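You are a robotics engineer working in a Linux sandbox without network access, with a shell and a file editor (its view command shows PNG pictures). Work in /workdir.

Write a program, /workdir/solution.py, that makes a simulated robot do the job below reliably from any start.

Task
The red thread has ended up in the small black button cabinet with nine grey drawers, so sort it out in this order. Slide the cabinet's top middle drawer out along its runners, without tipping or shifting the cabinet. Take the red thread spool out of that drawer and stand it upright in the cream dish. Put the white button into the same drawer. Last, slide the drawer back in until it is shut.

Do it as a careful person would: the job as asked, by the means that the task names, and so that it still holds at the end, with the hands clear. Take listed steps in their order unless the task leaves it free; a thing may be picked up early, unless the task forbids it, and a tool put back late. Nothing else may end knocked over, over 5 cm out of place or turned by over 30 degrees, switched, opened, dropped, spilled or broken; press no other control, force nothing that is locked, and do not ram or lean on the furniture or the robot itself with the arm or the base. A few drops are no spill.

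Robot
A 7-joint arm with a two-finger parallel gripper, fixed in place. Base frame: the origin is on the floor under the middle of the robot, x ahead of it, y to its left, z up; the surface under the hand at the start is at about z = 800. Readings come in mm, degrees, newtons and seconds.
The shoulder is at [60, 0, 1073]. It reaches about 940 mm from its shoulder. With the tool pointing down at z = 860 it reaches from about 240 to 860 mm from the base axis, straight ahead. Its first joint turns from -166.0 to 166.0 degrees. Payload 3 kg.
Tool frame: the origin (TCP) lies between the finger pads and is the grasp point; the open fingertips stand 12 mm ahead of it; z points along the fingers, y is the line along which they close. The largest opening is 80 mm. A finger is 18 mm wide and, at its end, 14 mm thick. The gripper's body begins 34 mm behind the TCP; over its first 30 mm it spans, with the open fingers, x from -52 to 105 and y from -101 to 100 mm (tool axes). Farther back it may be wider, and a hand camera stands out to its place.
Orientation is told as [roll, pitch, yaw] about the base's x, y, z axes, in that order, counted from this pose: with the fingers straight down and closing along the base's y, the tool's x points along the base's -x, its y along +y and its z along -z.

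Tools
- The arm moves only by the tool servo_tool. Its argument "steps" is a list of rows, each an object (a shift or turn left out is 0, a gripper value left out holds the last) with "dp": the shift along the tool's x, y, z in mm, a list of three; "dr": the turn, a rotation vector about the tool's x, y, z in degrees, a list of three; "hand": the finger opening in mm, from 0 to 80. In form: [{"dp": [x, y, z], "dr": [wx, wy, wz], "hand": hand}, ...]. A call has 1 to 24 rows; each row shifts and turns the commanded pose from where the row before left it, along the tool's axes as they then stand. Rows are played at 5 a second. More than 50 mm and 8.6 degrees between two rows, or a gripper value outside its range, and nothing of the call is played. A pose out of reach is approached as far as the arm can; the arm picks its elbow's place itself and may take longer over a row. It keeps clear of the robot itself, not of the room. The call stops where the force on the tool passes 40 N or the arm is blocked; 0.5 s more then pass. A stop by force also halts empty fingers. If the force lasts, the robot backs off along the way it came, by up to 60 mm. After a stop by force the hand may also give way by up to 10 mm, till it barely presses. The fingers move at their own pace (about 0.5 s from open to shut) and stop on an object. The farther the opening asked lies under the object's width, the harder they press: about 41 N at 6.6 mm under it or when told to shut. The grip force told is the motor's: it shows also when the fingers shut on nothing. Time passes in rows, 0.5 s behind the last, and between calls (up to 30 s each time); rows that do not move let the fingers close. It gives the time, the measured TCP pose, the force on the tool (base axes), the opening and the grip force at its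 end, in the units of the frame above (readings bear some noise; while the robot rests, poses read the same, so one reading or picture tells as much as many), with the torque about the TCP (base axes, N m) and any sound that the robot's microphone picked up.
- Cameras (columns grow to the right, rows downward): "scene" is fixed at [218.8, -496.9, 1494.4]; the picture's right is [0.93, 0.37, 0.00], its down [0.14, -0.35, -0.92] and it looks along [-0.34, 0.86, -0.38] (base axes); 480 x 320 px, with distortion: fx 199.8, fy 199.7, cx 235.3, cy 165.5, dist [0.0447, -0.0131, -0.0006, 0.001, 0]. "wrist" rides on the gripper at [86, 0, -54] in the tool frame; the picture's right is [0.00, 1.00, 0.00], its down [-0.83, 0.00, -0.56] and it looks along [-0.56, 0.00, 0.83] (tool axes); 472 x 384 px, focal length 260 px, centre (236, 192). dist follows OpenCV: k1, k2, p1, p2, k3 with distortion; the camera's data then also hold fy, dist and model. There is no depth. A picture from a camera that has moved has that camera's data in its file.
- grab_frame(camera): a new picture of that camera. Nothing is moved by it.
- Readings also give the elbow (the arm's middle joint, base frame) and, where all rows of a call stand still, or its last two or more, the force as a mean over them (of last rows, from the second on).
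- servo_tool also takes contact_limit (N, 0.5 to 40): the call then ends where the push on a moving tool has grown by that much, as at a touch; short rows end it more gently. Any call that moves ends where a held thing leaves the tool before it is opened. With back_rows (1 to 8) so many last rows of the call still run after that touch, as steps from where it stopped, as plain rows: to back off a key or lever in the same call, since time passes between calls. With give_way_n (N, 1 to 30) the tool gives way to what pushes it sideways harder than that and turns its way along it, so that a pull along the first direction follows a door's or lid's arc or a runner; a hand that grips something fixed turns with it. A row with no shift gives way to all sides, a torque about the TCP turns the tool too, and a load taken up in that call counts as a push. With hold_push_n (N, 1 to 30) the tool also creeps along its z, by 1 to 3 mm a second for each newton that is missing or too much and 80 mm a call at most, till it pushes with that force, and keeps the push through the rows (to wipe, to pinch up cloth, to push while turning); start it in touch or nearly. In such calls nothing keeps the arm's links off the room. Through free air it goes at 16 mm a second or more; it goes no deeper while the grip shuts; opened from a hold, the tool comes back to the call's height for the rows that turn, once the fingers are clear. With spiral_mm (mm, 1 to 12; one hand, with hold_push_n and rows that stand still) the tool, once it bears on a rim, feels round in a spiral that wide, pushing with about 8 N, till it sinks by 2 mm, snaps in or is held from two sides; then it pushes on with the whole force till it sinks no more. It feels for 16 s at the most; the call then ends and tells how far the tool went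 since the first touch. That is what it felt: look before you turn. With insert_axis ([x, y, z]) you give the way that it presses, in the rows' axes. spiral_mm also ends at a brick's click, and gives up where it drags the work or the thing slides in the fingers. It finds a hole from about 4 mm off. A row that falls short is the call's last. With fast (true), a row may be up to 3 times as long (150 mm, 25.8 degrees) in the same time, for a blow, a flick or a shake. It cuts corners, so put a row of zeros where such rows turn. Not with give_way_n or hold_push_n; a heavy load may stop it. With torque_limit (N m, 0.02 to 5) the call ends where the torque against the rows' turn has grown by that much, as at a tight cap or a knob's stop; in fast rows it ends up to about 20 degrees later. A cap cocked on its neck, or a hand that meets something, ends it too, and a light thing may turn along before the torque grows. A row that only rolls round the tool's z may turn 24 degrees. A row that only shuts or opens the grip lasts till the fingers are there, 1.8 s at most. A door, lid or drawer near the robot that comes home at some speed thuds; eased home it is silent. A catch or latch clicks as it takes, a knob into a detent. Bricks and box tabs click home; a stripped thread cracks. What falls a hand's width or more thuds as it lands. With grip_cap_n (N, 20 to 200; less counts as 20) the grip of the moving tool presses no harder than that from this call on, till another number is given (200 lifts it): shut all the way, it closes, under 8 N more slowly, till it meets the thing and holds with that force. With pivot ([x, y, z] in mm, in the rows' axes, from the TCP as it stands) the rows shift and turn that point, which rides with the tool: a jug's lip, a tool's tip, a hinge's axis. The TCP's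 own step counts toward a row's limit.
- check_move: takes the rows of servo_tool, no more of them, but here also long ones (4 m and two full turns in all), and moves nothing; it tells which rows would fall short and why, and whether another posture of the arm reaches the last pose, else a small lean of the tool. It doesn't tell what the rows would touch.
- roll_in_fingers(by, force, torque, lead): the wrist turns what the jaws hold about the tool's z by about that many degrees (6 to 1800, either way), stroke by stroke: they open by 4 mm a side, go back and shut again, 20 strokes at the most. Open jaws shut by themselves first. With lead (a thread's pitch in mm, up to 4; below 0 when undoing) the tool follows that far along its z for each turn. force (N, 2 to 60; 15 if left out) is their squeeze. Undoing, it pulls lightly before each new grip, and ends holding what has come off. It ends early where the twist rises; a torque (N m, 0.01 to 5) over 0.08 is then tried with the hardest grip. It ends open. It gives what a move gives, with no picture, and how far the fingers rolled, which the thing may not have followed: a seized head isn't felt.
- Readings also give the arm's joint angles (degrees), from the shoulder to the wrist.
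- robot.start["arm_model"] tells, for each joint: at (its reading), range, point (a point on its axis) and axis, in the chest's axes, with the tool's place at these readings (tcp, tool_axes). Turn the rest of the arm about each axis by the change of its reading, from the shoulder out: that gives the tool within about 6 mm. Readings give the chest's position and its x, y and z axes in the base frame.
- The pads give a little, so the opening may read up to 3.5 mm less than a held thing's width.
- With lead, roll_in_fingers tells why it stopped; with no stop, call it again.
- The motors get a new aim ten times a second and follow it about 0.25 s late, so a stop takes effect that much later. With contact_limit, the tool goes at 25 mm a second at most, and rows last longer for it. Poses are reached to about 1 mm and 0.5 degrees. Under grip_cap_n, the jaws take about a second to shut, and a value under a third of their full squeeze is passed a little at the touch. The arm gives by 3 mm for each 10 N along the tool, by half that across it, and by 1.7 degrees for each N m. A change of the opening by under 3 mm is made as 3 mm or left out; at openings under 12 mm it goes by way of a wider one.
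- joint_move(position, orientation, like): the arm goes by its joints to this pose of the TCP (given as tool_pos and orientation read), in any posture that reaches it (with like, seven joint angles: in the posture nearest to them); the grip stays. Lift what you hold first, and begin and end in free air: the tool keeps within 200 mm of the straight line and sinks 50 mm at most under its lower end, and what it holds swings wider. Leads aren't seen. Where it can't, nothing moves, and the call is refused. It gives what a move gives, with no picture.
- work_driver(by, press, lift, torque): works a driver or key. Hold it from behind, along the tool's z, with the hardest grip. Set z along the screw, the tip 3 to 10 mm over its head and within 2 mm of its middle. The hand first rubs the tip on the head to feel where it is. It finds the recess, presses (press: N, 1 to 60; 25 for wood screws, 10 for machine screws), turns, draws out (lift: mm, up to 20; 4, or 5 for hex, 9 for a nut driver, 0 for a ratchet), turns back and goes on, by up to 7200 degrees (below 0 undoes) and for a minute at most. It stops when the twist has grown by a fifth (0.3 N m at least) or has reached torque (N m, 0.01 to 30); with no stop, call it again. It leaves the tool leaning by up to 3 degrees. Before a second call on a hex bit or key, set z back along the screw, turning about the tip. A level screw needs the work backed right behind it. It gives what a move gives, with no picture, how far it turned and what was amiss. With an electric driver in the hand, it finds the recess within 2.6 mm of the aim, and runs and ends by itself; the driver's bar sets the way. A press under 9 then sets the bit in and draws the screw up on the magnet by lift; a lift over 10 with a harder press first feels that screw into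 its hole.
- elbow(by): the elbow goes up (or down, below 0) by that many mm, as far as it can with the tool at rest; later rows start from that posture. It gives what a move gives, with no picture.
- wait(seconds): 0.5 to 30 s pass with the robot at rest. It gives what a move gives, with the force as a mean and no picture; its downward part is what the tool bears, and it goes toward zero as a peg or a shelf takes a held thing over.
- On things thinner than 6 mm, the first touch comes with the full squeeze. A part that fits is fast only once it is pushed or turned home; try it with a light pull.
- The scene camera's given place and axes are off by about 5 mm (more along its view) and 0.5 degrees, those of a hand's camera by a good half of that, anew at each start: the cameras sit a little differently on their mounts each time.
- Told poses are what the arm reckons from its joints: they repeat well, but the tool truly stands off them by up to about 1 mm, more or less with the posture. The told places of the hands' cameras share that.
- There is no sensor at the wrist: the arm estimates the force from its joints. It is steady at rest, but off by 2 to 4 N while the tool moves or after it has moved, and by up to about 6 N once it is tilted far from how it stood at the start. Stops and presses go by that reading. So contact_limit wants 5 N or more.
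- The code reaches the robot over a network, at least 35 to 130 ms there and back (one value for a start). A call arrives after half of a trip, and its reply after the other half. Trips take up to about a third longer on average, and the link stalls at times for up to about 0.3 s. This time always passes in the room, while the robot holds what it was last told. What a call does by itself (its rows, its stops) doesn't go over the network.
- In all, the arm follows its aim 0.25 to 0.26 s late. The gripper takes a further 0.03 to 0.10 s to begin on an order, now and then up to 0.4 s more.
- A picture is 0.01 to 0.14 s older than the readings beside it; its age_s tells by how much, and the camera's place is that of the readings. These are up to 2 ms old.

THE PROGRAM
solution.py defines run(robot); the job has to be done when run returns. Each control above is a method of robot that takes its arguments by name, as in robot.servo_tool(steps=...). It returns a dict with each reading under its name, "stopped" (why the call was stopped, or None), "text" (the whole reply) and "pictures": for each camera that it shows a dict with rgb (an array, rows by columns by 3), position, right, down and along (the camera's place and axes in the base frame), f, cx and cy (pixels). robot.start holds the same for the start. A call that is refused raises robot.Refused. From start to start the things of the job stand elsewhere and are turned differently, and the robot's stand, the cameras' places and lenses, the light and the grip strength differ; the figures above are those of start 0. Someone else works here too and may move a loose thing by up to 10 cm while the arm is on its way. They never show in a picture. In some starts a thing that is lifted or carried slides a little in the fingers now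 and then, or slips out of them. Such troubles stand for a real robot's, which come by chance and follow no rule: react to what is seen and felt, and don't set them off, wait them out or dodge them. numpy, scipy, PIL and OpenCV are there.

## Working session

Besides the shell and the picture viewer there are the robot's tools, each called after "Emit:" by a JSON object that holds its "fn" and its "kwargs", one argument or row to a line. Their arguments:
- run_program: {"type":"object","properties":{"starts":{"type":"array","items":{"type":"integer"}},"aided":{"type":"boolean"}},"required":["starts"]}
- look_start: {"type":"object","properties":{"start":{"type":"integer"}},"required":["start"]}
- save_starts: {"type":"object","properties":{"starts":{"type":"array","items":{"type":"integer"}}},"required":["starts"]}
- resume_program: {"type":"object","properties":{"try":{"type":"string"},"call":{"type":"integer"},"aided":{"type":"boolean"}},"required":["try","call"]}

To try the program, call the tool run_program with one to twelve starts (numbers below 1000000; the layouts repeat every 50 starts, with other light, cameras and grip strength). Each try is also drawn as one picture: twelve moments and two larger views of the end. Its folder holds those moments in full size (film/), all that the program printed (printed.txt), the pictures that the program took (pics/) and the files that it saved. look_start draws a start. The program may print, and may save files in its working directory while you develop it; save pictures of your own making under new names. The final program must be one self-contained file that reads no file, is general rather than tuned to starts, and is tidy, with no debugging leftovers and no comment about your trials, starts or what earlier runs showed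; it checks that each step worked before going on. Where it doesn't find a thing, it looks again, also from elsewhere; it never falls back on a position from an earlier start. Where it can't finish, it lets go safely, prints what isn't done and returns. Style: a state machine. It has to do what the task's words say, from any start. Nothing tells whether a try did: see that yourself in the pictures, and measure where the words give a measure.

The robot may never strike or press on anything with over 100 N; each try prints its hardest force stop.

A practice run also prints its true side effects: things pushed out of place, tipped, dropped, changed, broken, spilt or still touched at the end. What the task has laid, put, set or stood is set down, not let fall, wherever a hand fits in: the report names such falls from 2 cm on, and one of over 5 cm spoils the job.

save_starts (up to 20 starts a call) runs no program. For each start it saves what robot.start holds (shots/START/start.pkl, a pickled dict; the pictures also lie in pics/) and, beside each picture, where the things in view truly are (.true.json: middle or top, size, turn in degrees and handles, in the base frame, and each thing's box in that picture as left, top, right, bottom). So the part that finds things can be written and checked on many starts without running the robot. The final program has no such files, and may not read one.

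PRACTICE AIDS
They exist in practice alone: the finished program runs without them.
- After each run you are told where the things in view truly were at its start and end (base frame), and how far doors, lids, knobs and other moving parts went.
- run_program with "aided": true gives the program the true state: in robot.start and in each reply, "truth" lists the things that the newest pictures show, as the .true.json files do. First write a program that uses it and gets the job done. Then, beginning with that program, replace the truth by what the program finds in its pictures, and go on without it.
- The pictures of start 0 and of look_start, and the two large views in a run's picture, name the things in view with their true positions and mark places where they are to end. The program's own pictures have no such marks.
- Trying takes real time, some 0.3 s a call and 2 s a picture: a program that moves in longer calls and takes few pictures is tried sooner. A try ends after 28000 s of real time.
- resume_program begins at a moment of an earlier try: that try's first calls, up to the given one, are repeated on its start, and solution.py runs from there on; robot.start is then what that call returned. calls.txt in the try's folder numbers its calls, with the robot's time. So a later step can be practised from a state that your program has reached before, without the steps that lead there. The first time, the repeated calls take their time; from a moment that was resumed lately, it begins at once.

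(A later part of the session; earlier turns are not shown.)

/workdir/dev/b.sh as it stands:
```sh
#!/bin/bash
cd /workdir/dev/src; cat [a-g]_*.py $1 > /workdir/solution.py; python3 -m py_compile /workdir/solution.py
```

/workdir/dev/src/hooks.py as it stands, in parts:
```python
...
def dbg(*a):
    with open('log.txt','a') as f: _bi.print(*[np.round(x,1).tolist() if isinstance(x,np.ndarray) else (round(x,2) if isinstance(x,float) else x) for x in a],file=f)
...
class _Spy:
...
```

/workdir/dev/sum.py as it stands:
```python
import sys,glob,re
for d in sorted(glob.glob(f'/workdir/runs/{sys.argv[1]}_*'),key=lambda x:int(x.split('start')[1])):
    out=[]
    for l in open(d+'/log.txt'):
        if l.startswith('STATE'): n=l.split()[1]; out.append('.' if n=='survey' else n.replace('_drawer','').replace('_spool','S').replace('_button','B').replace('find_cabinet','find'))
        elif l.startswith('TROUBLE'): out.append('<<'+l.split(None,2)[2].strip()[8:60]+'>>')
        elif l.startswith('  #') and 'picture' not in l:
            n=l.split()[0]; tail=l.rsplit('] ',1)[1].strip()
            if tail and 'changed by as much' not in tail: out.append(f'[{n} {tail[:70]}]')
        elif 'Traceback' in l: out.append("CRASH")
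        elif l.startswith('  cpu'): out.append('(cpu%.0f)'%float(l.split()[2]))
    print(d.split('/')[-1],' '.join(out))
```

```bash
cd /workdir; cat > dev/src/sab.py <<'EOF'

# ======== development: let go of the load once, to practise the recovery ========
import random as _rd
SAB_STATES=('stand_spool','park_spool')
_old_getattr=_Spy.__getattr__
def _sab(s,name):
    f=_old_getattr(s,name)
    if name!='servo_tool': return f
    def g(**kw):
        if s.state in SAB_STATES and not s.__dict__.get('done') and 10<s.last['opening']<32 and 'contact_limit' not in kw:
            n=s.__dict__.get('k',0); s.k=n+1
            if n>=SAB_CALL:
                s.done=True
                rows=kw['steps']; cutat=max(1,int(len(rows)*SAB_SHARE))
                f(steps=rows[:cutat]); dbg('SABOTAGE')
                f(steps=[{'hand':36}]); rep=dict(f(steps=[{'hand':0},{},{},{},{}]))
                rep['stopped']='sabotage'; return rep
        return f(**kw)
    return g
_Spy.__getattr__=_sab
SAB_CALL,SAB_SHARE=1,0.6
EOF
grep -n -A12 "STATE stand_spool\|STATE park_spool" runs/020_start26/log.txt | cut -c1-150 | head -50; cat runs/020_start26/calls.txt | head -40 | cut -c1-150
```

```text
39:STATE stand_spool
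40:STATE park_spool
41-  #31 servo 48.0 [320.8, 439.0, 1128.2] [0, 0, 60] F [0.1, 0.6, -0.2] op 16.7 q [62, -8, -3, 120, 0, 69, -1] 
42-  #32 servo 49.9 [319.8, 439.6, 891.3] [0, 0, 60] F [0.4, 1.1, -1.2] op 16.7 q [66, 10, -7, 135, 3, 34, -3] 
43-  #33 servo 50.9 [319.2, 499.4, 891.7] [0, 0, 60] F [1.0, -0.8, 0.2] op 16.7 q [67, 17, -5, 124, 3, 38, 0] 
44-  #34 servo 52.5 [319.3, 498.9, 864.4] [0, 0, 60] F [-0.2, 0.4, 0.3] op 16.7 q [67, 20, -4, 125, 4, 35, 0] 
45-  #35 servo 54.1 [319.1, 499.0, 839.4] [0, 0, 60] F [-0.5, -0.1, -0.6] op 16.7 q [66, 24, -4, 125, 4, 32, 0] 
46-  #36 servo 55.1 [319.2, 498.9, 835.9] [0, 0, 60] F [-0.1, 0.3, 0.0] op 16.7 q [66, 24, -4, 124, 4, 32, -1] 
47-  #37 servo 58.2 [319.1, 499.1, 830.2] [0, 0, 60] F [-0.3, 0.5, 0.2] op 16.7 q [66, 25, -4, 124, 4, 31, -1] stopped in row 12: the force on the too
48-  #38 servo 59.2 [319.1, 499.1, 830.2] [0, 0, 60] F [-0.3, 0.5, -0.1] op 39.7 q [66, 25, -4, 124, 4, 31, -1] 
49-  #39 servo 60.6 [319.3, 499.3, 890.8] [0, 0, 60] F [0.8, -0.5, -0.5] op 39.7 q [66, 18, -4, 125, 2, 38, 0] 
50-  #40 picture d=108.5 spool[318, 498, 821]t0 button[397, 450, 802] dish[431, 564, 813] button[550, 470, 802] cab[330, 776, 920]y-90.0t0
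51-STATE pick_spool
52-  #41 servo 64.0 [302.1, 467.4, 875.5] [0, -35, 60] F [1.1, -0.3, -0.4] op 43.7 q [70, 17, -7, 150, 1, -22, 3] 
--
59:STATE stand_spool
60-  #48 servo 71.5 [412.1, 536.1, 881.1] [0, -35, 55] F [1.1, 0.1, -0.5] op 16.7 q [59, 27, -3, 128, -2, -11, 4] 
61-  #49 picture d=108.5 spool[412, 537, 877]t0 dish[431, 564, 813] button[550, 470, 802] cab[330, 776, 920]y-90.0t0 HELD thread spool [1.8, 0.6, 3.7]
62-  #50 servo 72.5 [423.7, 552.5, 861.2] [0, -35, 55] F [0.3, -0.2, 0.2] op 16.7 q [59, 32, -3, 124, -2, -11, 4] 
63-  #51 servo 74.1 [432.0, 564.7, 840.7] [0, -35, 55] F [1.3, -0.6, -0.3] op 16.7 q [59, 37, -2, 120, -2, -11, 4] 
64-  #52 servo 75.2 [432.0, 564.9, 836.9] [0, -35, 55] F [1.4, -0.4, 0.0] op 16.7 q [59, 37, -2, 119, -2, -12, 4] 
65-  #53 servo 77.9 [431.9, 564.8, 832.1] [0, -35, 55] F [1.6, -0.6, 0.7] op 16.7 q [59, 38, -2, 119, -2, -12, 4] stopped in row 11: the force on the 
66-  #54 servo 79.0 [432.0, 564.8, 832.1] [0, -35, 55] F [1.7, -0.6, 0.4] op 39.7 q [59, 38, -2, 119, -2, -12, 4] 
67-  #55 servo 80.2 [411.4, 535.9, 880.7] [0, -35, 55] F [0.2, 1.3, -0.3] op 39.7 q [60, 27, -3, 129, -2, -11, 4] 
68-STATE survey
69-  #56 servo 81.5 [413.0, 476.3, 881.0] [0, -35, 55] F [-0.3, 0.1, -0.1] op 79.7 q [51, 22, 1, 138, -6, -16, 3] 
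70-  #57 servo 83.4 [332.5, 509.5, 1152.7] [0, 8, 91] F [-0.4, -0.9, -0.9] op 79.7 q [40, 8, 25, 96, -7, 84, -25] 
71-  #58 picture d=108.5 spool[432, 566, 828]t0 button[397, 450, 802] button[330, 691, 968] dish[431, 564, 813] cab[330, 776, 920]y-90.0t0 button[550,
1 0.1 s grab_frame
2 3.0 s joint_move
3 3.1 s grab_frame
4 6.8 s servo_tool
5 6.8 s grab_frame
6 9.0 s servo_tool
7 9.1 s grab_frame
8 10.2 s servo_tool
9 11.9 s servo_tool
10 12.9 s servo_tool
11 13.7 s servo_tool
12 15.3 s servo_tool
13 16.7 s servo_tool
14 18.3 s servo_tool
15 18.4 s grab_frame
16 21.6 s servo_tool
17 23.8 s servo_tool
18 28.6 s servo_tool
19 29.6 s servo_tool
20 30.8 s servo_tool
21 33.8 s servo_tool
22 33.9 s grab_frame
23 36.4 s servo_tool
24 36.5 s grab_frame
25 38.2 s servo_tool
26 39.6 s servo_tool
27 40.5 s servo_tool
28 42.1 s servo_tool
29 43.1 s servo_tool
30 45.1 s servo_tool
31 48.0 s servo_tool
32 49.9 s servo_tool
33 50.9 s servo_tool
34 52.5 s servo_tool
35 54.1 s servo_tool
36 55.1 s servo_tool
37 58.2 s servo_tool
38 59.2 s servo_tool
39 60.6 s servo_tool
40 60.7 s grab_frame
```

```bash
cd /workdir; grep -n "picture" runs/020_start26/log.txt | cut -c1-200; cat dev/pics.py; cat dev/t17.py | head -40
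```

```text
1:  #1 picture d=0.0 spool[330, 745, 988]t0 button[397, 450, 802]
4:  #3 picture d=0.0 button[397, 450, 802]
7:  #5 picture d=0.0 spool[330, 745, 988]t0 button[397, 450, 802] cab[330, 775, 920]y-90.0t0 dish[431, 564, 813] button[550, 470, 802]
11:  #7 picture d=0.0 cab[330, 775, 920]y-90.0t0 dish[431, 564, 813] button[550, 470, 802]
19:  #15 picture d=42.7 cab[330, 775, 920]y-90.0t0 dish[431, 564, 813] button[550, 470, 802]
28:  #22 picture d=108.5 spool[330, 649, 988]t0 button[397, 450, 802] dish[431, 564, 813] cab[330, 776, 920]y-90.0t0 button[550, 470, 802]
32:  #24 picture d=108.5 spool[330, 649, 988]t0 button[330, 691, 968] cab[330, 776, 920]y-90.0t0 dish[431, 564, 813] button[550, 470, 802]
50:  #40 picture d=108.5 spool[318, 498, 821]t0 button[397, 450, 802] dish[431, 564, 813] button[550, 470, 802] cab[330, 776, 920]y-90.0t0
53:  #42 picture d=108.5 spool[318, 498, 821]t0 button[397, 450, 802] dish[431, 564, 813] button[550, 470, 802] cab[330, 776, 920]y-90.0t0
61:  #49 picture d=108.5 spool[412, 537, 877]t0 dish[431, 564, 813] button[550, 470, 802] cab[330, 776, 920]y-90.0t0 HELD thread spool [1.8, 0.6, 3.7] 0
71:  #58 picture d=108.5 spool[432, 566, 828]t0 button[397, 450, 802] button[330, 691, 968] dish[431, 564, 813] cab[330, 776, 920]y-90.0t0 button[550, 470, 802]
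75:  #60 picture d=108.5 spool[432, 566, 828]t0 button[397, 450, 802] dish[431, 564, 813] button[550, 470, 802] cab[330, 776, 920]y-90.0t0
95:  #78 picture d=108.5 spool[432, 566, 828]t0 button[330, 691, 968] dish[431, 564, 813] cab[330, 776, 920]y-90.0t0 button[550, 470, 802]
97:  #80 picture d=108.5 spool[432, 566, 828]t0 button[330, 632, 968] button[330, 691, 968] cab[330, 776, 920]y-90.0t0 dish[431, 564, 813]
101:  #82 picture d=108.5 spool[432, 566, 828]t0 dish[431, 564, 813] cab[330, 776, 920]y-90.0t0 button[550, 470, 802]
112:  #92 picture d=0.0 spool[432, 566, 828]t0 button[331, 802, 968] dish[431, 564, 813] cab[331, 779, 920]y-90.0t0 button[550, 470, 802]
exec(open('/workdir/dev/rec.py').read())
def calls(d): return {r['call']:r for r in load(d)}
def mount_of(R):
    es=[find_mount_error(rview(r)) for r in [r for r in R.values() if 'picture' in r and r['opening']>60][:5]]
    return np.median([e for e in es if e is not None],0)
def sheet(ims,cols,name='/workdir/dev/m.png'):
    while len(ims)%cols: ims.append(np.zeros_like(ims[0]))
    cv2.imwrite(name,np.vstack([np.hstack(ims[i:i+cols]) for i in range(0,len(ims),cols)]))
if __name__=='__main__':
    ims=[]; sc=float(os.environ.get('S',1.5))
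    for a in sys.argv[1:]:
        if not a.isdigit(): R=calls(glob.glob(f'/workdir/runs/{a}')[0]); nm=a; continue
        ims.append(draw(rview(R[int(a)]),scale=sc,tag=f'{nm} #{a}'))
    sheet(ims,int(os.environ.get('C',2)))
exec(open('/workdir/dev/pics.py').read().split("if __name__")[0])
def tr(r):
    o={'buttons':[]}
    for t in r['truth'] or []:
        n=t['name']
        if n=='button cabinet' and 'centre' in t: o['cab']=t
        elif 'top centre' in n and 'now' in t: o['d']=t['now']
        elif n=='thread spool' and 'centre' in t: o['spool']=np.array(t['centre'],float); o['tilt']=t['tilt']
        elif 'dish' in n and 'centre' in t: o['dish']=np.array(t['centre'],float)
        elif 'button' in n and 'centre' in t and 'cabinet' not in n: o['buttons'].append(np.array(t['centre'],float))
    if 'cab' in o:
        c=o['cab']; yaw=c['yaw']+90; o['cab']=Cabinet(*(vec(*c['centre'][:2],800)-80*turn('z',yaw)[:,1]),yaw)
    return o
def allviews(pat):
    for d in sorted(glob.glob('/workdir/runs/'+pat)):
        if not os.path.exists(d+'/rec.pkl'): continue
        R=calls(d); m=mount_of(R)
        for r in R.values():
            if 'picture' in r and r['truth'] and r['name']=='grab_frame': yield d.split('/')[-1],r,rview(r,m),tr(r)
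if __name__=='__main__':
  for d,r,v,T in allviews('01[1234]_*'):
    if 'cab' not in T or T.get('d',0)<90: continue
    cab=T['cab']; p=cab.local(v.tcp)
    if not(p[2]>290 and abs(p[0])<20 and -60<p[1]<0): continue
    mid=cab.world((0,-T['d']/2,DRAWER_FLOOR+2))
    res=[]
    for band in (1.5,2):
        best=0
        for f in (0.03,0.06,0.1,0.15,0.2,0.3):
            b=find_disc(v,mid,55,BUTTON_RADIUS,band,f)
            if b is None: break
            best=f; at=cab.local(b)[:2].round()
        res.append((best,at if best else None))
    print(d,r['call'],r['state'],[cab.local(b)[:2].round() for b in T['buttons'] if b[2]>900],'spool',None if 'spool' not in T else cab.local(T['spool']).round(),res)
```

```bash
cd /workdir; C=3 S=1 python3 dev/pics.py 020_start26 5 22 24 58 80 82
```

```text
(no output)
```

View /workdir/dev/m.png

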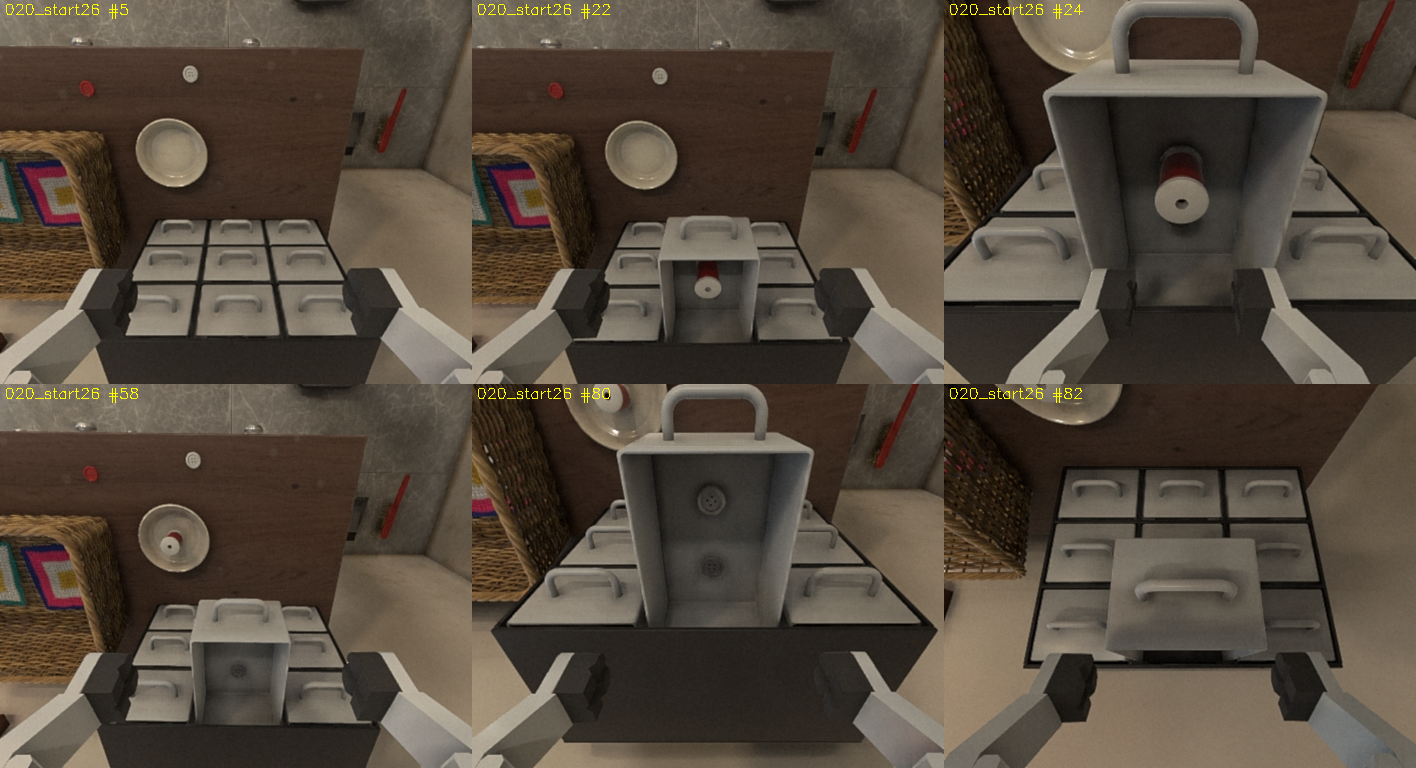

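```bash
cd /workdir; dev/b.sh "hooks.py sab.py"; tail -5 solution.py
```

```text
                rep['stopped']='sabotage'; return rep
        return f(**kw)
    return g
_Spy.__getattr__=_sab
SAB_CALL,SAB_SHARE=1,0.6
```

Emit:
{"fn": "run_program", "kwargs": {
  "starts": [33,34,36,38],
  "aided": true
}}

```text
start 33: the program ran to its end; ended at 106 s after 82 calls; force stops 0; side effects: red spool on the floor; red spool was dropped, not set down; picture: runs/021_start33/film.png
truly, at the start (base frame, mm): top centre drawer of the button cabinet middle [230.0, 768.0, 987.0], slid to 0.0 (shut 0.0, open 115.0); thread spool middle [230.0, 745.0, 988.0], turned -90.0 degrees; button dish top [302.0, 501.0, 806.0], turned -51.0 degrees; button middle [192.0, 553.0, 802.0], turned 111.0 degrees
truly, at the end (base frame, mm): top centre drawer of the button cabinet middle [230.0, 659.0, 987.0], slid to 110.9 (shut 0.0, open 115.0); button dish top [302.0, 501.0, 806.0], turned -51.0 degrees; button middle [192.0, 553.0, 802.0], turned 111.0 degrees; button middle [230.0, 691.0, 968.0], turned -91.0 degrees; top right drawer of the button cabinet middle [328.0, 770.0, 987.0], slid to 0.0 (shut 0.0, open 115.0); top left drawer of the button cabinet middle [131.0, 770.0, 987.0], slid to 0.0 (shut 0.0, open 115.0); button dish middle [302.0, 501.0, 813.0], turned -51.0 degrees; middle centre drawer of the button cabinet middle [230.0, 770.0, 908.0], slid to 0.0 (shut 0.0, open 115.0); button cabinet middle [230.0, 777.0, 920.0], turned -90.0 degrees; middle right drawer of the button cabinet middle [328.0, 770.0, 908.0], slid to 0.0 (shut 0.0, open 115.0); middle left drawer of the button cabinet middle [131.0, 770.0, 908.0], slid to 0.0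 (shut 0.0, open 115.0); bottom centre drawer of the button cabinet middle [230.0, 770.0, 830.0], slid to 0.0 (shut 0.0, open 115.0); button middle [450.0, 470.0, 802.0], turned -90.0 degrees; bottom right drawer of the button cabinet middle [328.0, 770.0, 830.0], slid to 0.0 (shut 0.0, open 115.0); bottom left drawer of the button cabinet middle [131.0, 770.0, 830.0], slid to 0.0 (shut 0.0, open 115.0)
truly, parts that move: top centre drawer of the button cabinet slides from 0 (shut) to 115 (open) mm: 0 at the start, 0 to 110.9 on the way, 110.9 at the end; top right drawer of the button cabinet slides from 0 (shut) to 115 (open) mm: 0 at the start, 0 to 0 on the way, 0 at the end; top left drawer of the button cabinet slides from 0 (shut) to 115 (open) mm: 0 at the start, 0 to 0 on the way, 0 at the end; middle centre drawer of the button cabinet slides from 0 (shut) to 115 (open) mm: 0 at the start, 0 to 0 on the way, 0 at the end; middle right drawer of the button cabinet slides from 0 (shut) to 115 (open) mm: 0 at the start, 0 to 0 on the way, 0 at the end; middle left drawer of the button cabinet slides from 0 (shut) to 115 (open) mm: 0 at the start, 0 to 0 on the way, 0 at the end; bottom centre drawer of the button cabinet slides from 0 (shut) to 115 (open) mm: 0 at the start, 0 to 0 on the way, 0 at the end; bottom right drawer of the button cabinet slides from 0 (shut) to 115 (open) mm: 0 at the start, 0 to 0 on the way, 0 at the end
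Stopping, as the spool was not found.
Not done, or not seen to be done: standing the spool in the dish, putting the white button into the drawer, shutting the drawer.

start 34: the program ran to its end; ended at 100 s after 82 calls; force stops 0; side effects: red spool tipped; red spool on the floor; red spool was dropped, not set down; picture: runs/021_start34/film.png
truly, at the start (base frame, mm): top centre drawer of the button cabinet middle [230.0, 668.0, 987.0], slid to 0.0 (shut 0.0, open 115.0); button dish top [263.0, 493.0, 806.0], turned -49.0 degrees; button middle [140.0, 463.0, 802.0], turned 40.0 degrees; top left drawer of the button cabinet middle [131.0, 668.0, 987.0], slid to 0.0 (shut 0.0, open 115.0); top right drawer of the button cabinet middle [329.0, 668.0, 987.0], slid to 0.0 (shut 0.0, open 115.0)
truly, at the end (base frame, mm): top centre drawer of the button cabinet middle [230.0, 559.0, 987.0], slid to 108.6 (shut 0.0, open 115.0); button dish top [263.0, 493.0, 806.0], turned -49.0 degrees; button middle [140.0, 463.0, 802.0], turned 40.0 degrees; button middle [230.0, 592.0, 968.0], turned -90.0 degrees; top right drawer of the button cabinet middle [329.0, 668.0, 987.0], slid to 0.0 (shut 0.0, open 115.0); top left drawer of the button cabinet middle [131.0, 668.0, 987.0], slid to 0.0 (shut 0.0, open 115.0); button dish middle [263.0, 493.0, 813.0], turned -49.0 degrees; middle centre drawer of the button cabinet middle [230.0, 668.0, 908.0], slid to 0.0 (shut 0.0, open 115.0); button cabinet middle [230.0, 675.0, 920.0], turned -90.0 degrees; middle right drawer of the button cabinet middle [329.0, 668.0, 908.0], slid to 0.0 (shut 0.0, open 115.0); middle left drawer of the button cabinet middle [131.0, 668.0, 908.0],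 slid to 0.0 (shut 0.0, open 115.0); bottom centre drawer of the button cabinet middle [230.0, 668.0, 830.0], slid to 0.0 (shut 0.0, open 115.0); button middle [450.0, 370.0, 802.0], turned -90.0 degrees; bottom right drawer of the button cabinet middle [329.0, 668.0, 830.0], slid to 0.0 (shut 0.0, open 115.0); bottom left drawer of the button cabinet middle [131.0, 668.0, 830.0], slid to 0.0 (shut 0.0, open 115.0)
truly, parts that move: top centre drawer of the button cabinet slides from 0 (shut) to 115 (open) mm: 0 at the start, 0 to 108.6 on the way, 108.6 at the end; top left drawer of the button cabinet slides from 0 (shut) to 115 (open) mm: 0 at the start, 0 to 0 on the way, 0 at the end; top right drawer of the button cabinet slides from 0 (shut) to 115 (open) mm: 0 at the start, 0 to 0 on the way, 0 at the end; middle centre drawer of the button cabinet slides from 0 (shut) to 115 (open) mm: 0 at the start, 0 to 0 on the way, 0 at the end; middle right drawer of the button cabinet slides from 0 (shut) to 115 (open) mm: 0 at the start, 0 to 0 on the way, 0 at the end; middle left drawer of the button cabinet slides from 0 (shut) to 115 (open) mm: 0 at the start, 0 to 0 on the way, 0 at the end; bottom centre drawer of the button cabinet slides from 0 (shut) to 115 (open) mm: 0 at the start, 0 to 0 on the way, 0 at the end; bottom right drawer of the button cabinet slides from 0 (shut) to 115 (open) mm: 0 at the start, 0 to 0 on the way, 0 at the end
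Stopping, as the spool was not found.
Not done, or not seen to be done: standing the spool in the dish, putting the white button into the drawer, shutting the drawer.

start 36: the program ran to its end; ended at 167 s after 122 calls; force stops 0; side effects: red spool tipped; picture: runs/021_start36/film.png
truly, at the start (base frame, mm): top centre drawer of the button cabinet middle [280.0, 718.0, 987.0], slid to 0.0 (shut 0.0, open 115.0); button dish top [274.0, 494.0, 806.0], turned 137.0 degrees; button middle [264.0, 588.0, 802.0], turned -19.0 degrees; top left drawer of the button cabinet middle [181.0, 718.0, 987.0], slid to 0.0 (shut 0.0, open 115.0)
truly, at the end (base frame, mm): top centre drawer of the button cabinet middle [281.0, 719.0, 987.0], slid to 0.0 (shut 0.0, open 115.0); thread spool middle [275.0, 494.0, 828.0], turned -121.0 degrees; button dish top [274.0, 494.0, 806.0], turned 137.0 degrees; top left drawer of the button cabinet middle [183.0, 718.0, 987.0], slid to 0.0 (shut 0.0, open 115.0); button dish middle [274.0, 494.0, 813.0], turned 137.0 degrees; middle left drawer of the button cabinet middle [183.0, 718.0, 908.0], slid to 0.0 (shut 0.0, open 115.0); middle centre drawer of the button cabinet middle [281.0, 719.0, 908.0], slid to 0.0 (shut 0.0, open 115.0); button cabinet middle [281.0, 726.0, 920.0], turned -89.0 degrees; top right drawer of the button cabinet middle [380.0, 720.0, 987.0], slid to 0.0 (shut 0.0, open 115.0); bottom left drawer of the button cabinet middle [183.0, 718.0, 830.0], slid to 0.0 (shut 0.0, open 115.0); middle right drawer of the button cabinet middle [380.0, 720.0, 908.0], slid to 0.0 (shut 0.0, open 115.0); bottom centre drawer of the button cabinet middle [281.0, 719.0, 830.0], slid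 to 0.0 (shut 0.0, open 115.0); bottom right drawer of the button cabinet middle [380.0, 720.0, 830.0], slid to 0.0 (shut 0.0, open 115.0); button middle [500.0, 420.0, 802.0], turned -90.0 degrees
truly, parts that move: top centre drawer of the button cabinet slides from 0 (shut) to 115 (open) mm: 0 at the start, 0 to 110.3 on the way, 0 at the end; top left drawer of the button cabinet slides from 0 (shut) to 115 (open) mm: 0 at the start, 0 to 0 on the way, 0 at the end; top right drawer of the button cabinet slides from 0 (shut) to 115 (open) mm: 0 at the start, 0 to 0 on the way, 0 at the end; middle centre drawer of the button cabinet slides from 0 (shut) to 115 (open) mm: 0 at the start, 0 to 0 on the way, 0 at the end; middle right drawer of the button cabinet slides from 0 (shut) to 115 (open) mm: 0 at the start, 0 to 0 on the way, 0 at the end; middle left drawer of the button cabinet slides from 0 (shut) to 115 (open) mm: 0 at the start, 0 to 0 on the way, 0 at the end; bottom centre drawer of the button cabinet slides from 0 (shut) to 115 (open) mm: 0 at the start, 0 to 0 on the way, 0 at the end; bottom right drawer of the button cabinet slides from 0 (shut) to 115 (open) mm: 0 at the start, 0 to 0 on the way, 0 at the end
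Done: the spool stands in the dish, the white button is in the drawer, and the drawer is shut.

start 38: the program ran to its end; ended at 81 s after 53 calls; force stops 0; side effects: red spool tipped; red spool was dropped, not set down; thread spool was let fall 18 cm into its place; picture: runs/021_start38/film.png
truly, at the start (base frame, mm): top centre drawer of the button cabinet middle [280.0, 768.0, 987.0], slid to 0.0 (shut 0.0, open 115.0); button dish top [341.0, 532.0, 806.0], turned 179.0 degrees; button middle [149.0, 512.0, 802.0], turned 104.0 degrees; top left drawer of the button cabinet middle [181.0, 768.0, 987.0], slid to 0.0 (shut 0.0, open 115.0)
truly, at the end (base frame, mm): top centre drawer of the button cabinet middle [280.0, 726.0, 987.0], slid to 42.9 (shut 0.0, open 115.0); thread spool middle [335.0, 523.0, 821.0], turned -86.0 degrees; button dish top [341.0, 532.0, 806.0], turned 179.0 degrees; button dish middle [341.0, 532.0, 813.0], turned 179.0 degrees; button middle [500.0, 470.0, 802.0], turned -90.0 degrees; top left chest drawer middle [406.0, 572.0, 643.0], slid to 0.0 (shut 0.0, open 343.0); bottom right drawer of the button cabinet middle [379.0, 767.0, 830.0], slid to 0.0 (shut 0.0, open 115.0); bottom centre drawer of the button cabinet middle [281.0, 769.0, 830.0], slid to 0.0 (shut 0.0, open 115.0); middle right drawer of the button cabinet middle [379.0, 767.0, 908.0], slid to 0.0 (shut 0.0, open 115.0); crochet square middle [575.0, 640.0, 810.0], its own corners [[510.0, 696.0, 810.0], [519.0, 575.0, 810.0], [640.0, 584.0, 810.0], [631.0, 705.0, 810.0]], 100% lying open; button cabinet middle [281.0, 776.0, 920.0], turned -91.0 degrees; bottom left drawer of the button cabinet middle [182.0, 770.0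, 830.0], slid to 0.0 (shut 0.0, open 115.0); top right drawer of the button cabinet middle [379.0, 767.0, 987.0], slid to 0.0 (shut 0.0, open 115.0); top left drawer of the button cabinet middle [182.0, 770.0, 987.0], slid to 0.0 (shut 0.0, open 115.0); basket for finished work middle [650.0, 640.0, 865.0], turned 0.0 degrees; middle left chest drawer middle [406.0, 572.0, 417.0], slid to 0.0 (shut 0.0, open 343.0)
truly, parts that move: top centre drawer of the button cabinet slides from 0 (shut) to 115 (open) mm: 0 at the start, 0 to 109.8 on the way, 42.9 at the end; top left drawer of the button cabinet slides from 0 (shut) to 115 (open) mm: 0 at the start, 0 to 0 on the way, 0 at the end; top right drawer of the button cabinet slides from 0 (shut) to 115 (open) mm: 0 at the start, 0 to 0 on the way, 0 at the end; middle centre drawer of the button cabinet slides from 0 (shut) to 115 (open) mm: 0 at the start, 0 to 0 on the way, 0 at the end; middle right drawer of the button cabinet slides from 0 (shut) to 115 (open) mm: 0 at the start, 0 to 0 on the way, 0 at the end; middle left drawer of the button cabinet slides from 0 (shut) to 115 (open) mm: 0 at the start, 0 to 0 on the way, 0 at the end; bottom centre drawer of the button cabinet slides from 0 (shut) to 115 (open) mm: 0 at the start, 0 to 0 on the way, 0 at the end; bottom right drawer of the button cabinet slides from 0 (shut) to 115 (open) mm: 0 at the start, 0 to 0 on the way, 0 at the end
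Stopping, as the hand found no way up.
Not done, or not seen to be done: standing the spool in the dish, putting the white button into the drawer, shutting the drawer.
```

```bash
cd /workdir; python3 dev/sum.py 021; for s in 36 38; do echo == $s; sed -n '/SABOTAGE/,$p' runs/021_start$s/log.txt | cut -c1-220 | head -48; done
```

```text
021_start33 find . pull <<'the way to the handle is blocked')>> . pull spread . takeS standS [#40 heard: thud, thud] <<'the arm was stopped on its way')>> . <<'the spool was not found')>> . <<'the spool was not found')>> . <<'the spool was not found')>> . <<'the spool was not found')>> give_up
021_start34 find . pull <<'the way to the handle is blocked')>> . pull spread . takeS standS parkS [#40 heard: thud] [#41 heard: thud, thud] <<'the arm was stopped on its way')>> . <<'the spool was not found')>> . <<'the spool was not found')>> . <<'the spool was not found')>> . <<'the spool was not found')>> give_up
021_start36 find . pickB parkB . pull spread . takeS standS parkS [#52 heard: thud] <<'the arm was stopped on its way')>> . pickS standS . pickB putB . shut .
021_start38 find . pull spread . takeS standS [#33 heard: thud] <<'the arm was stopped on its way')>> . pick_lyingS make_room . pick_lyingS <<'the way to the spool is blocked')>> . <<'the hand found no way up')>> . <<'the hand found no way up')>> . <<'the hand found no way up')>> . <<'the hand found no way up')>> give_up
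== 36
SABOTAGE
  #52 servo 76.5 [294.3, 404.0, 1010.7] [0, 0, 61] F [0.9, -0.7, 1.1] op 35.6 q [77, -10, -17, 139, -4, 51, 2]  heard: thud
  #53 servo 78.2 [294.3, 403.8, 1010.8] [0, 0, 61] F [1.1, -0.7, 1.0] op 0.0 q [77, -10, -17, 139, -4, 51, 2] 
TROUBLE park_spool Trouble('the arm was stopped on its way')
STATE survey
  #54 servo 79.6 [284.1, 460.2, 1151.1] [0, 8, 90] F [1.6, 0.7, 2.5] op 80.1 q [80, -4, -14, 110, -4, 81, -24] 
  #55 picture d=110.3 spool[262, 427, 821]t180 button[151, 484, 802] button[281, 645, 968] dish[274, 494, 813] cab[281, 725, 920]y-90.0t0 button[500, 420, 802]
  #56 servo 81.4 [282.6, 598.7, 1110.5] [0, 0, 90] F [2.0, 1.2, 0.9] op 80.1 q [83, 15, -16, 93, 4, 72, -24] 
  #57 picture d=110.3 button[281, 645, 968] cab[281, 725, 920]y-90.0t0 dish[274, 494, 813]
  #58 servo 83.7 [174.6, 453.3, 1100.3] [0, 5, 65] F [4.0, 0.0, 0.0] op 80.1 q [87, -13, -10, 127, -1, 70, 12] 
  #59 picture d=110.3 spool[262, 427, 821]t180 button[151, 484, 802] dish[274, 494, 813] cab[281, 725, 920]y-90.0t0 button[500, 420, 802]
  #60 servo 86.7 [413.8, 456.7, 1099.8] [0, 5, 111] F [2.8, -0.8, 0.3] op 80.1 q [74, 6, -21, 106, -2, 71, -57] 
  #61 picture d=110.3 spool[262, 427, 821]t180 button[151, 484, 802] button[500, 420, 802] dish[274, 494, 813] cab[281, 725, 920]y-90.0t0
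  SEEN cab [281.2, 645.5, 799.4, 0.6] d 110.39 dish [274.3, 492.8, 807.0] [-8.3, -152.6, 7.5] button [151.6, 481.9, 802.5] [-131.2, -162.4, 3.0] spool [262.5, 426.7, 820.9] [0.0, 0.0, 1.0] baskets [[[183.0, -165.0, -22.0
STATE pick_spool
  #62 servo 88.9 [257.9, 410.6, 884.0] [0, -15, 75] F [1.6, 1.9, 0.8] op 43.9 q [78, 2, -11, 155, 20, 8, -27] 
  #63 picture d=110.3 spool[262, 427, 821]t180 button[151, 484, 802] dish[274, 494, 813] cab[281, 725, 920]y-90.0t0
  #64 servo 89.8 [259.5, 417.2, 859.9] [0, -15, 75] F [1.8, 0.5, 1.5] op 43.9 q [76, 8, -6, 152, 30, 5, -35] 
  #65 servo 92.5 [262.5, 425.9, 825.7] [0, -15, 75] F [1.6, -1.3, 0.4] op 43.9 q [68, 16, 3, 149, 38, 1, -43] 
  #66 servo 93.5 [262.7, 425.9, 825.7] [0, -15, 75] F [2.3, -1.2, 0.5] op 16.9 q [68, 16, 3, 149, 38, 1, -43] 
  #67 servo 94.2 [262.9, 425.7, 831.6] [0, -15, 75] F [2.2, -0.7, -1.3] op 16.9 q [69, 14, 1, 149, 37, 2, -42] 
  #68 servo 95.4 [258.7, 412.1, 884.3] [0, -15, 75] F [1.2, 0.3, 0.1] op 16.9 q [78, 3, -11, 154, 19, 8, -27] 
STATE stand_spool
  #69 servo 96.5 [272.7, 477.0, 891.2] [0, -15, 80] F [0.2, -0.7, -1.3] op 16.9 q [76, 10, -9, 142, 20, 14, -31] 
  #70 picture d=110.3 spool[273, 478, 887]t180 button[151, 484, 802] dish[274, 494, 813] cab[281, 725, 920]y-90.0t0 HELD thread spool [0.1, -0.1, 4.3] 180
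  #71 servo 97.4 [273.2, 485.3, 865.2] [0, -15, 80] F [2.1, 0.3, -1.7] op 16.9 q [78, 15, -9, 140, 26, 12, -36] 
  #72 servo 99.0 [274.8, 491.7, 841.4] [0, -15, 80] F [1.5, 1.1, 0.6] op 16.9 q [75, 19, -5, 138, 29, 9, -38] 
  #73 servo 99.9 [274.7, 492.2, 837.9] [0, -15, 80] F [1.9, 0.9, -0.1] op 16.9 q [75, 20, -5, 138, 30, 9, -39] 
  #74 servo 102.6 [274.7, 492.1, 832.4] [0, -15, 80] F [3.0, 2.6, 0.6] op 16.9 q [74, 21, -4, 138, 30, 8, -39] stopped in row 11: the force on the tool changed by as much as was asked; the commanded po
  #75 servo 103.6 [274.7, 492.2, 832.4] [0, -15, 80] F [2.9, 2.4, 0.3] op 39.8 q [74, 21, -4, 138, 30, 8, -39] 
  #76 servo 105.0 [272.2, 476.8, 890.3] [0, -15, 80] F [1.6, 1.5, -1.1] op 39.8 q [78, 10, -11, 142, 21, 14, -32] 
STATE survey
  #77 servo 106.0 [272.4, 416.5, 890.9] [0, -15, 80] F [2.9, 3.3, -0.3] op 79.8 q [76, 3, -10, 152, 23, 11, -37] 
  #78 servo 108.5 [282.3, 461.1, 1149.6] [0, 8, 90] F [1.5, -0.1, -0.5] op 79.8 q [73, -4, -7, 110, -4, 81, -24] 
  #79 picture d=110.3 spool[275, 494, 828]t180 button[151, 484, 802] button[281, 645, 968] dish[274, 494, 813] cab[281, 725, 920]y-90.0t0 button[500, 420, 802]
  #80 servo 111.1 [282.2, 600.5, 1109.8] [0, 0, 91] F [1.4, -0.9, -0.7] op 79.8 q [78, 15, -9, 93, 2, 72, -23] 
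  #81 picture d=110.3 button[281, 645, 968] cab[281, 725, 920]y-90.0t0 dish[274, 494, 813]
  #82 servo 113.4 [174.2, 454.1, 1100.5] [0, 5, 66] F [1.0, 1.3, 1.0] op 79.8 q [80, -12, -4, 127, 0, 70, 10] 
  #83 picture d=110.3 spool[275, 494, 828]t180 button[151, 484, 802] button[281, 645, 968] dish[274, 494, 813] cab[281, 725, 920]y-90.0t0
  SEEN cab [281.9, 645.8, 799.9, 0.6] d 110.25 dish [274.5, 493.6, 806.7] [-8.9, -152.1, 6.8] button [151.9, 483.0, 802.2] [-131.7, -161.4, 2.3] spool [276.6, 494.1, 828.2] [0.0, 0.0, 1.0] baskets [[[183.0, -165.0, -22.0
STATE pick_button
  #84 servo 115.4 [151.6, 483.5, 871.8] [0, 0, 66] F [3.6, -0.2, 0.6] op 33.8 q [85, 11, -6, 139, 2, 31, 12] 
  #85 picture d=110.3 spool[275, 494, 828]t180 button[151, 484, 802] dish[274, 494, 813] cab[281, 725, 920]y-90.0t0
  #86 servo 116.2 [151.9, 483.4, 845.3] [0, 0, 66] F [2.3, 1.2, -1.0] op 33.8 q [84, 14, -5, 139, 3, 27, 11] 
  #87 servo 117.8 [152.0, 483.5, 820.0] [0, 0, 66] F [2.5, 0.2, -1.3] op 33.8 q [84, 18, -4, 139, 4, 23, 11] 
  #88 servo 118.8 [151.5, 483.4, 816.4] [0, 0, 66] F [2.4, 0.3, -0.2] op 33.8 q [84, 19, -4, 138, 4, 23, 11] 
  #89 servo 120.8 [151.6, 483.1, 812.3] [0, 0, 66] F [1.6, 0.3, 1.1] op 33.8 q [84, 19, -4, 138, 4, 22, 11] stopped in row 7: the force on the tool changed by as much as was asked; the commanded pos
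  #90 servo 121.6 [151.6, 483.1, 812.3] [0, 0, 66] F [1.5, 0.2, 0.9] op 33.8 q [84, 19, -4, 138, 4, 22, 11] 
== 38
SABOTAGE
  #33 servo 50.9 [349.4, 524.6, 1013.2] [0, 0, 89] F [-0.5, 0.8, -0.2] op 35.6 q [60, 12, 2, 112, -1, 56, -28]  heard: thud
  #34 servo 52.8 [349.4, 524.6, 1013.2] [0, 0, 89] F [-0.5, 0.7, -0.1] op 0.0 q [60, 12, 2, 112, -1, 56, -28] 
TROUBLE stand_spool Trouble('the arm was stopped on its way')
STATE survey
  #35 servo 54.3 [275.3, 511.3, 1148.6] [0, 8, 89] F [0.5, 0.3, -0.4] op 79.9 q [63, 3, 6, 101, -3, 82, -20] 
  #36 picture d=109.8 spool[335, 524, 821]t90 button[149, 512, 802] button[280, 691, 968] dish[341, 532, 813] cab[281, 775, 920]y-91.0t0 button[500, 470, 802]
  SEEN cab [280.3, 696.1, 800.6, -0.9] d 110.91 dish [340.5, 532.3, 807.1] [63.0, -162.8, 6.5] button [148.2, 513.3, 802.6] [-129.0, -185.0, 2.0] spool [334.2, 524.2, 821.1] [1.0, 0.1, 0.0] baskets [[[188.0, -157.0, -22.
STATE pick_lying_spool
STATE make_room
  #37 servo 56.6 [277.4, 534.7, 1052.5] [0, -35, 89] F [0.7, -0.3, 1.0] op 68.0 q [66, -3, 3, 136, 40, 18, -55] 
  #38 picture d=109.8 dish[341, 532, 813] cab[281, 775, 920]y-91.0t0 button[500, 470, 802]
  #39 servo 57.6 [276.3, 553.6, 1026.3] [0, -35, 89] F [1.3, -0.4, 0.4] op 68.0 q [66, 2, 4, 134, 44, 15, -58] 
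  #40 servo 59.4 [276.4, 569.0, 1002.5] [0, -35, 89] F [0.4, -0.5, 1.2] op 68.0 q [72, 7, 0, 131, 49, 13, -62] 
  #41 servo 61.0 [276.6, 568.9, 1002.6] [0, -35, 89] F [0.1, 0.1, 0.9] op 54.8 q [72, 7, 0, 131, 49, 13, -62] 
  #42 servo 61.9 [276.6, 568.8, 1002.6] [0, -35, 89] F [0.2, 0.3, 3.0] op 54.8 q [72, 7, 0, 131, 49, 13, -62] 
  #43 servo 65.4 [277.5, 628.9, 1002.7] [0, -35, 89] F [-1.8, -4.7, 8.9] op 54.8 q [74, 15, -1, 120, 42, 14, -54] 
  #44 servo 68.4 [277.8, 636.1, 1002.4] [0, -35, 89] F [0.3, -5.9, 10.1] op 54.8 q [74, 16, -1, 119, 41, 14, -53] 
  #45 servo 69.8 [277.8, 636.1, 1002.4] [0, -35, 89] F [1.9, -2.4, 1.4] op 67.7 q [74, 16, -1, 119, 41, 14, -54] 
  #46 servo 71.3 [276.7, 602.5, 1045.8] [0, -35, 88] F [1.4, -1.4, -0.1] op 67.7 q [75, 7, -3, 125, 36, 18, -48] 
STATE survey
  #47 servo 73.3 [275.6, 511.8, 1149.9] [0, 8, 88] F [0.2, -1.2, -0.2] op 79.9 q [75, 4, -7, 101, -3, 83, -20] 
  #48 picture d=42.9 spool[335, 524, 821]t90 button[149, 512, 802] button[280, 758, 968] dish[341, 532, 813] cab[281, 776, 920]y-91.0t0 button[500, 470, 802]
  SEEN cab [279.8, 696.1, 799.3, -1.3] d 43.62 dish [340.8, 532.0, 805.8] [64.6, -162.8, 6.5] button [148.3, 513.1, 801.3] [-127.4, -185.9, 2.0] spool [334.1, 524.0, 819.8] [1.0, 0.1, 0.0] baskets [[[188.0, -177.0, -22.0
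STATE pick_lying_spool
  #49 servo 76.6 [333.0, 464.6, 886.5] [0, 0, 4] F [-0.8, -0.7, 0.0] op 43.9 q [75, 15, -15, 129, 7, 36, 51] 
  #50 servo 77.8 [333.7, 525.2, 886.3] [0, 0, 4] F [0.6, -0.1, 0.2] op 43.9 q [76, 23, -13, 118, 8, 41, 53] 
  #51 picture d=42.9 spool[335, 524, 821]t90 dish[341, 532, 813] button[500, 470, 802] cab[281, 776, 920]y-91.0t0
  #52 servo 78.8 [334.7, 524.4, 861.6] [0, 0, 4] F [0.0, -0.9, -1.1] op 43.9 q [75, 25, -12, 118, 8, 38, 52] 
  #53 servo 81.0 [334.2, 524.7, 830.4] [0, 0, 4] F [-0.9, -0.2, 0.4] op 43.9 q [74, 29, -11, 118, 9, 34, 52] stopped in row 4: the force on the tool changed by as much as was asked; the commanded pos
TROUBLE pick_lying_spool Trouble('the way to the spool is blocked')
STATE survey
TROUBLE survey Trouble('the hand found no way up')
STATE survey
TROUBLE survey Trouble('the hand found no way up')
STATE survey
TROUBLE survey Trouble('the hand found no way up')
STATE survey
TROUBLE survey Trouble('the hand found no way up')
STATE give_up
```

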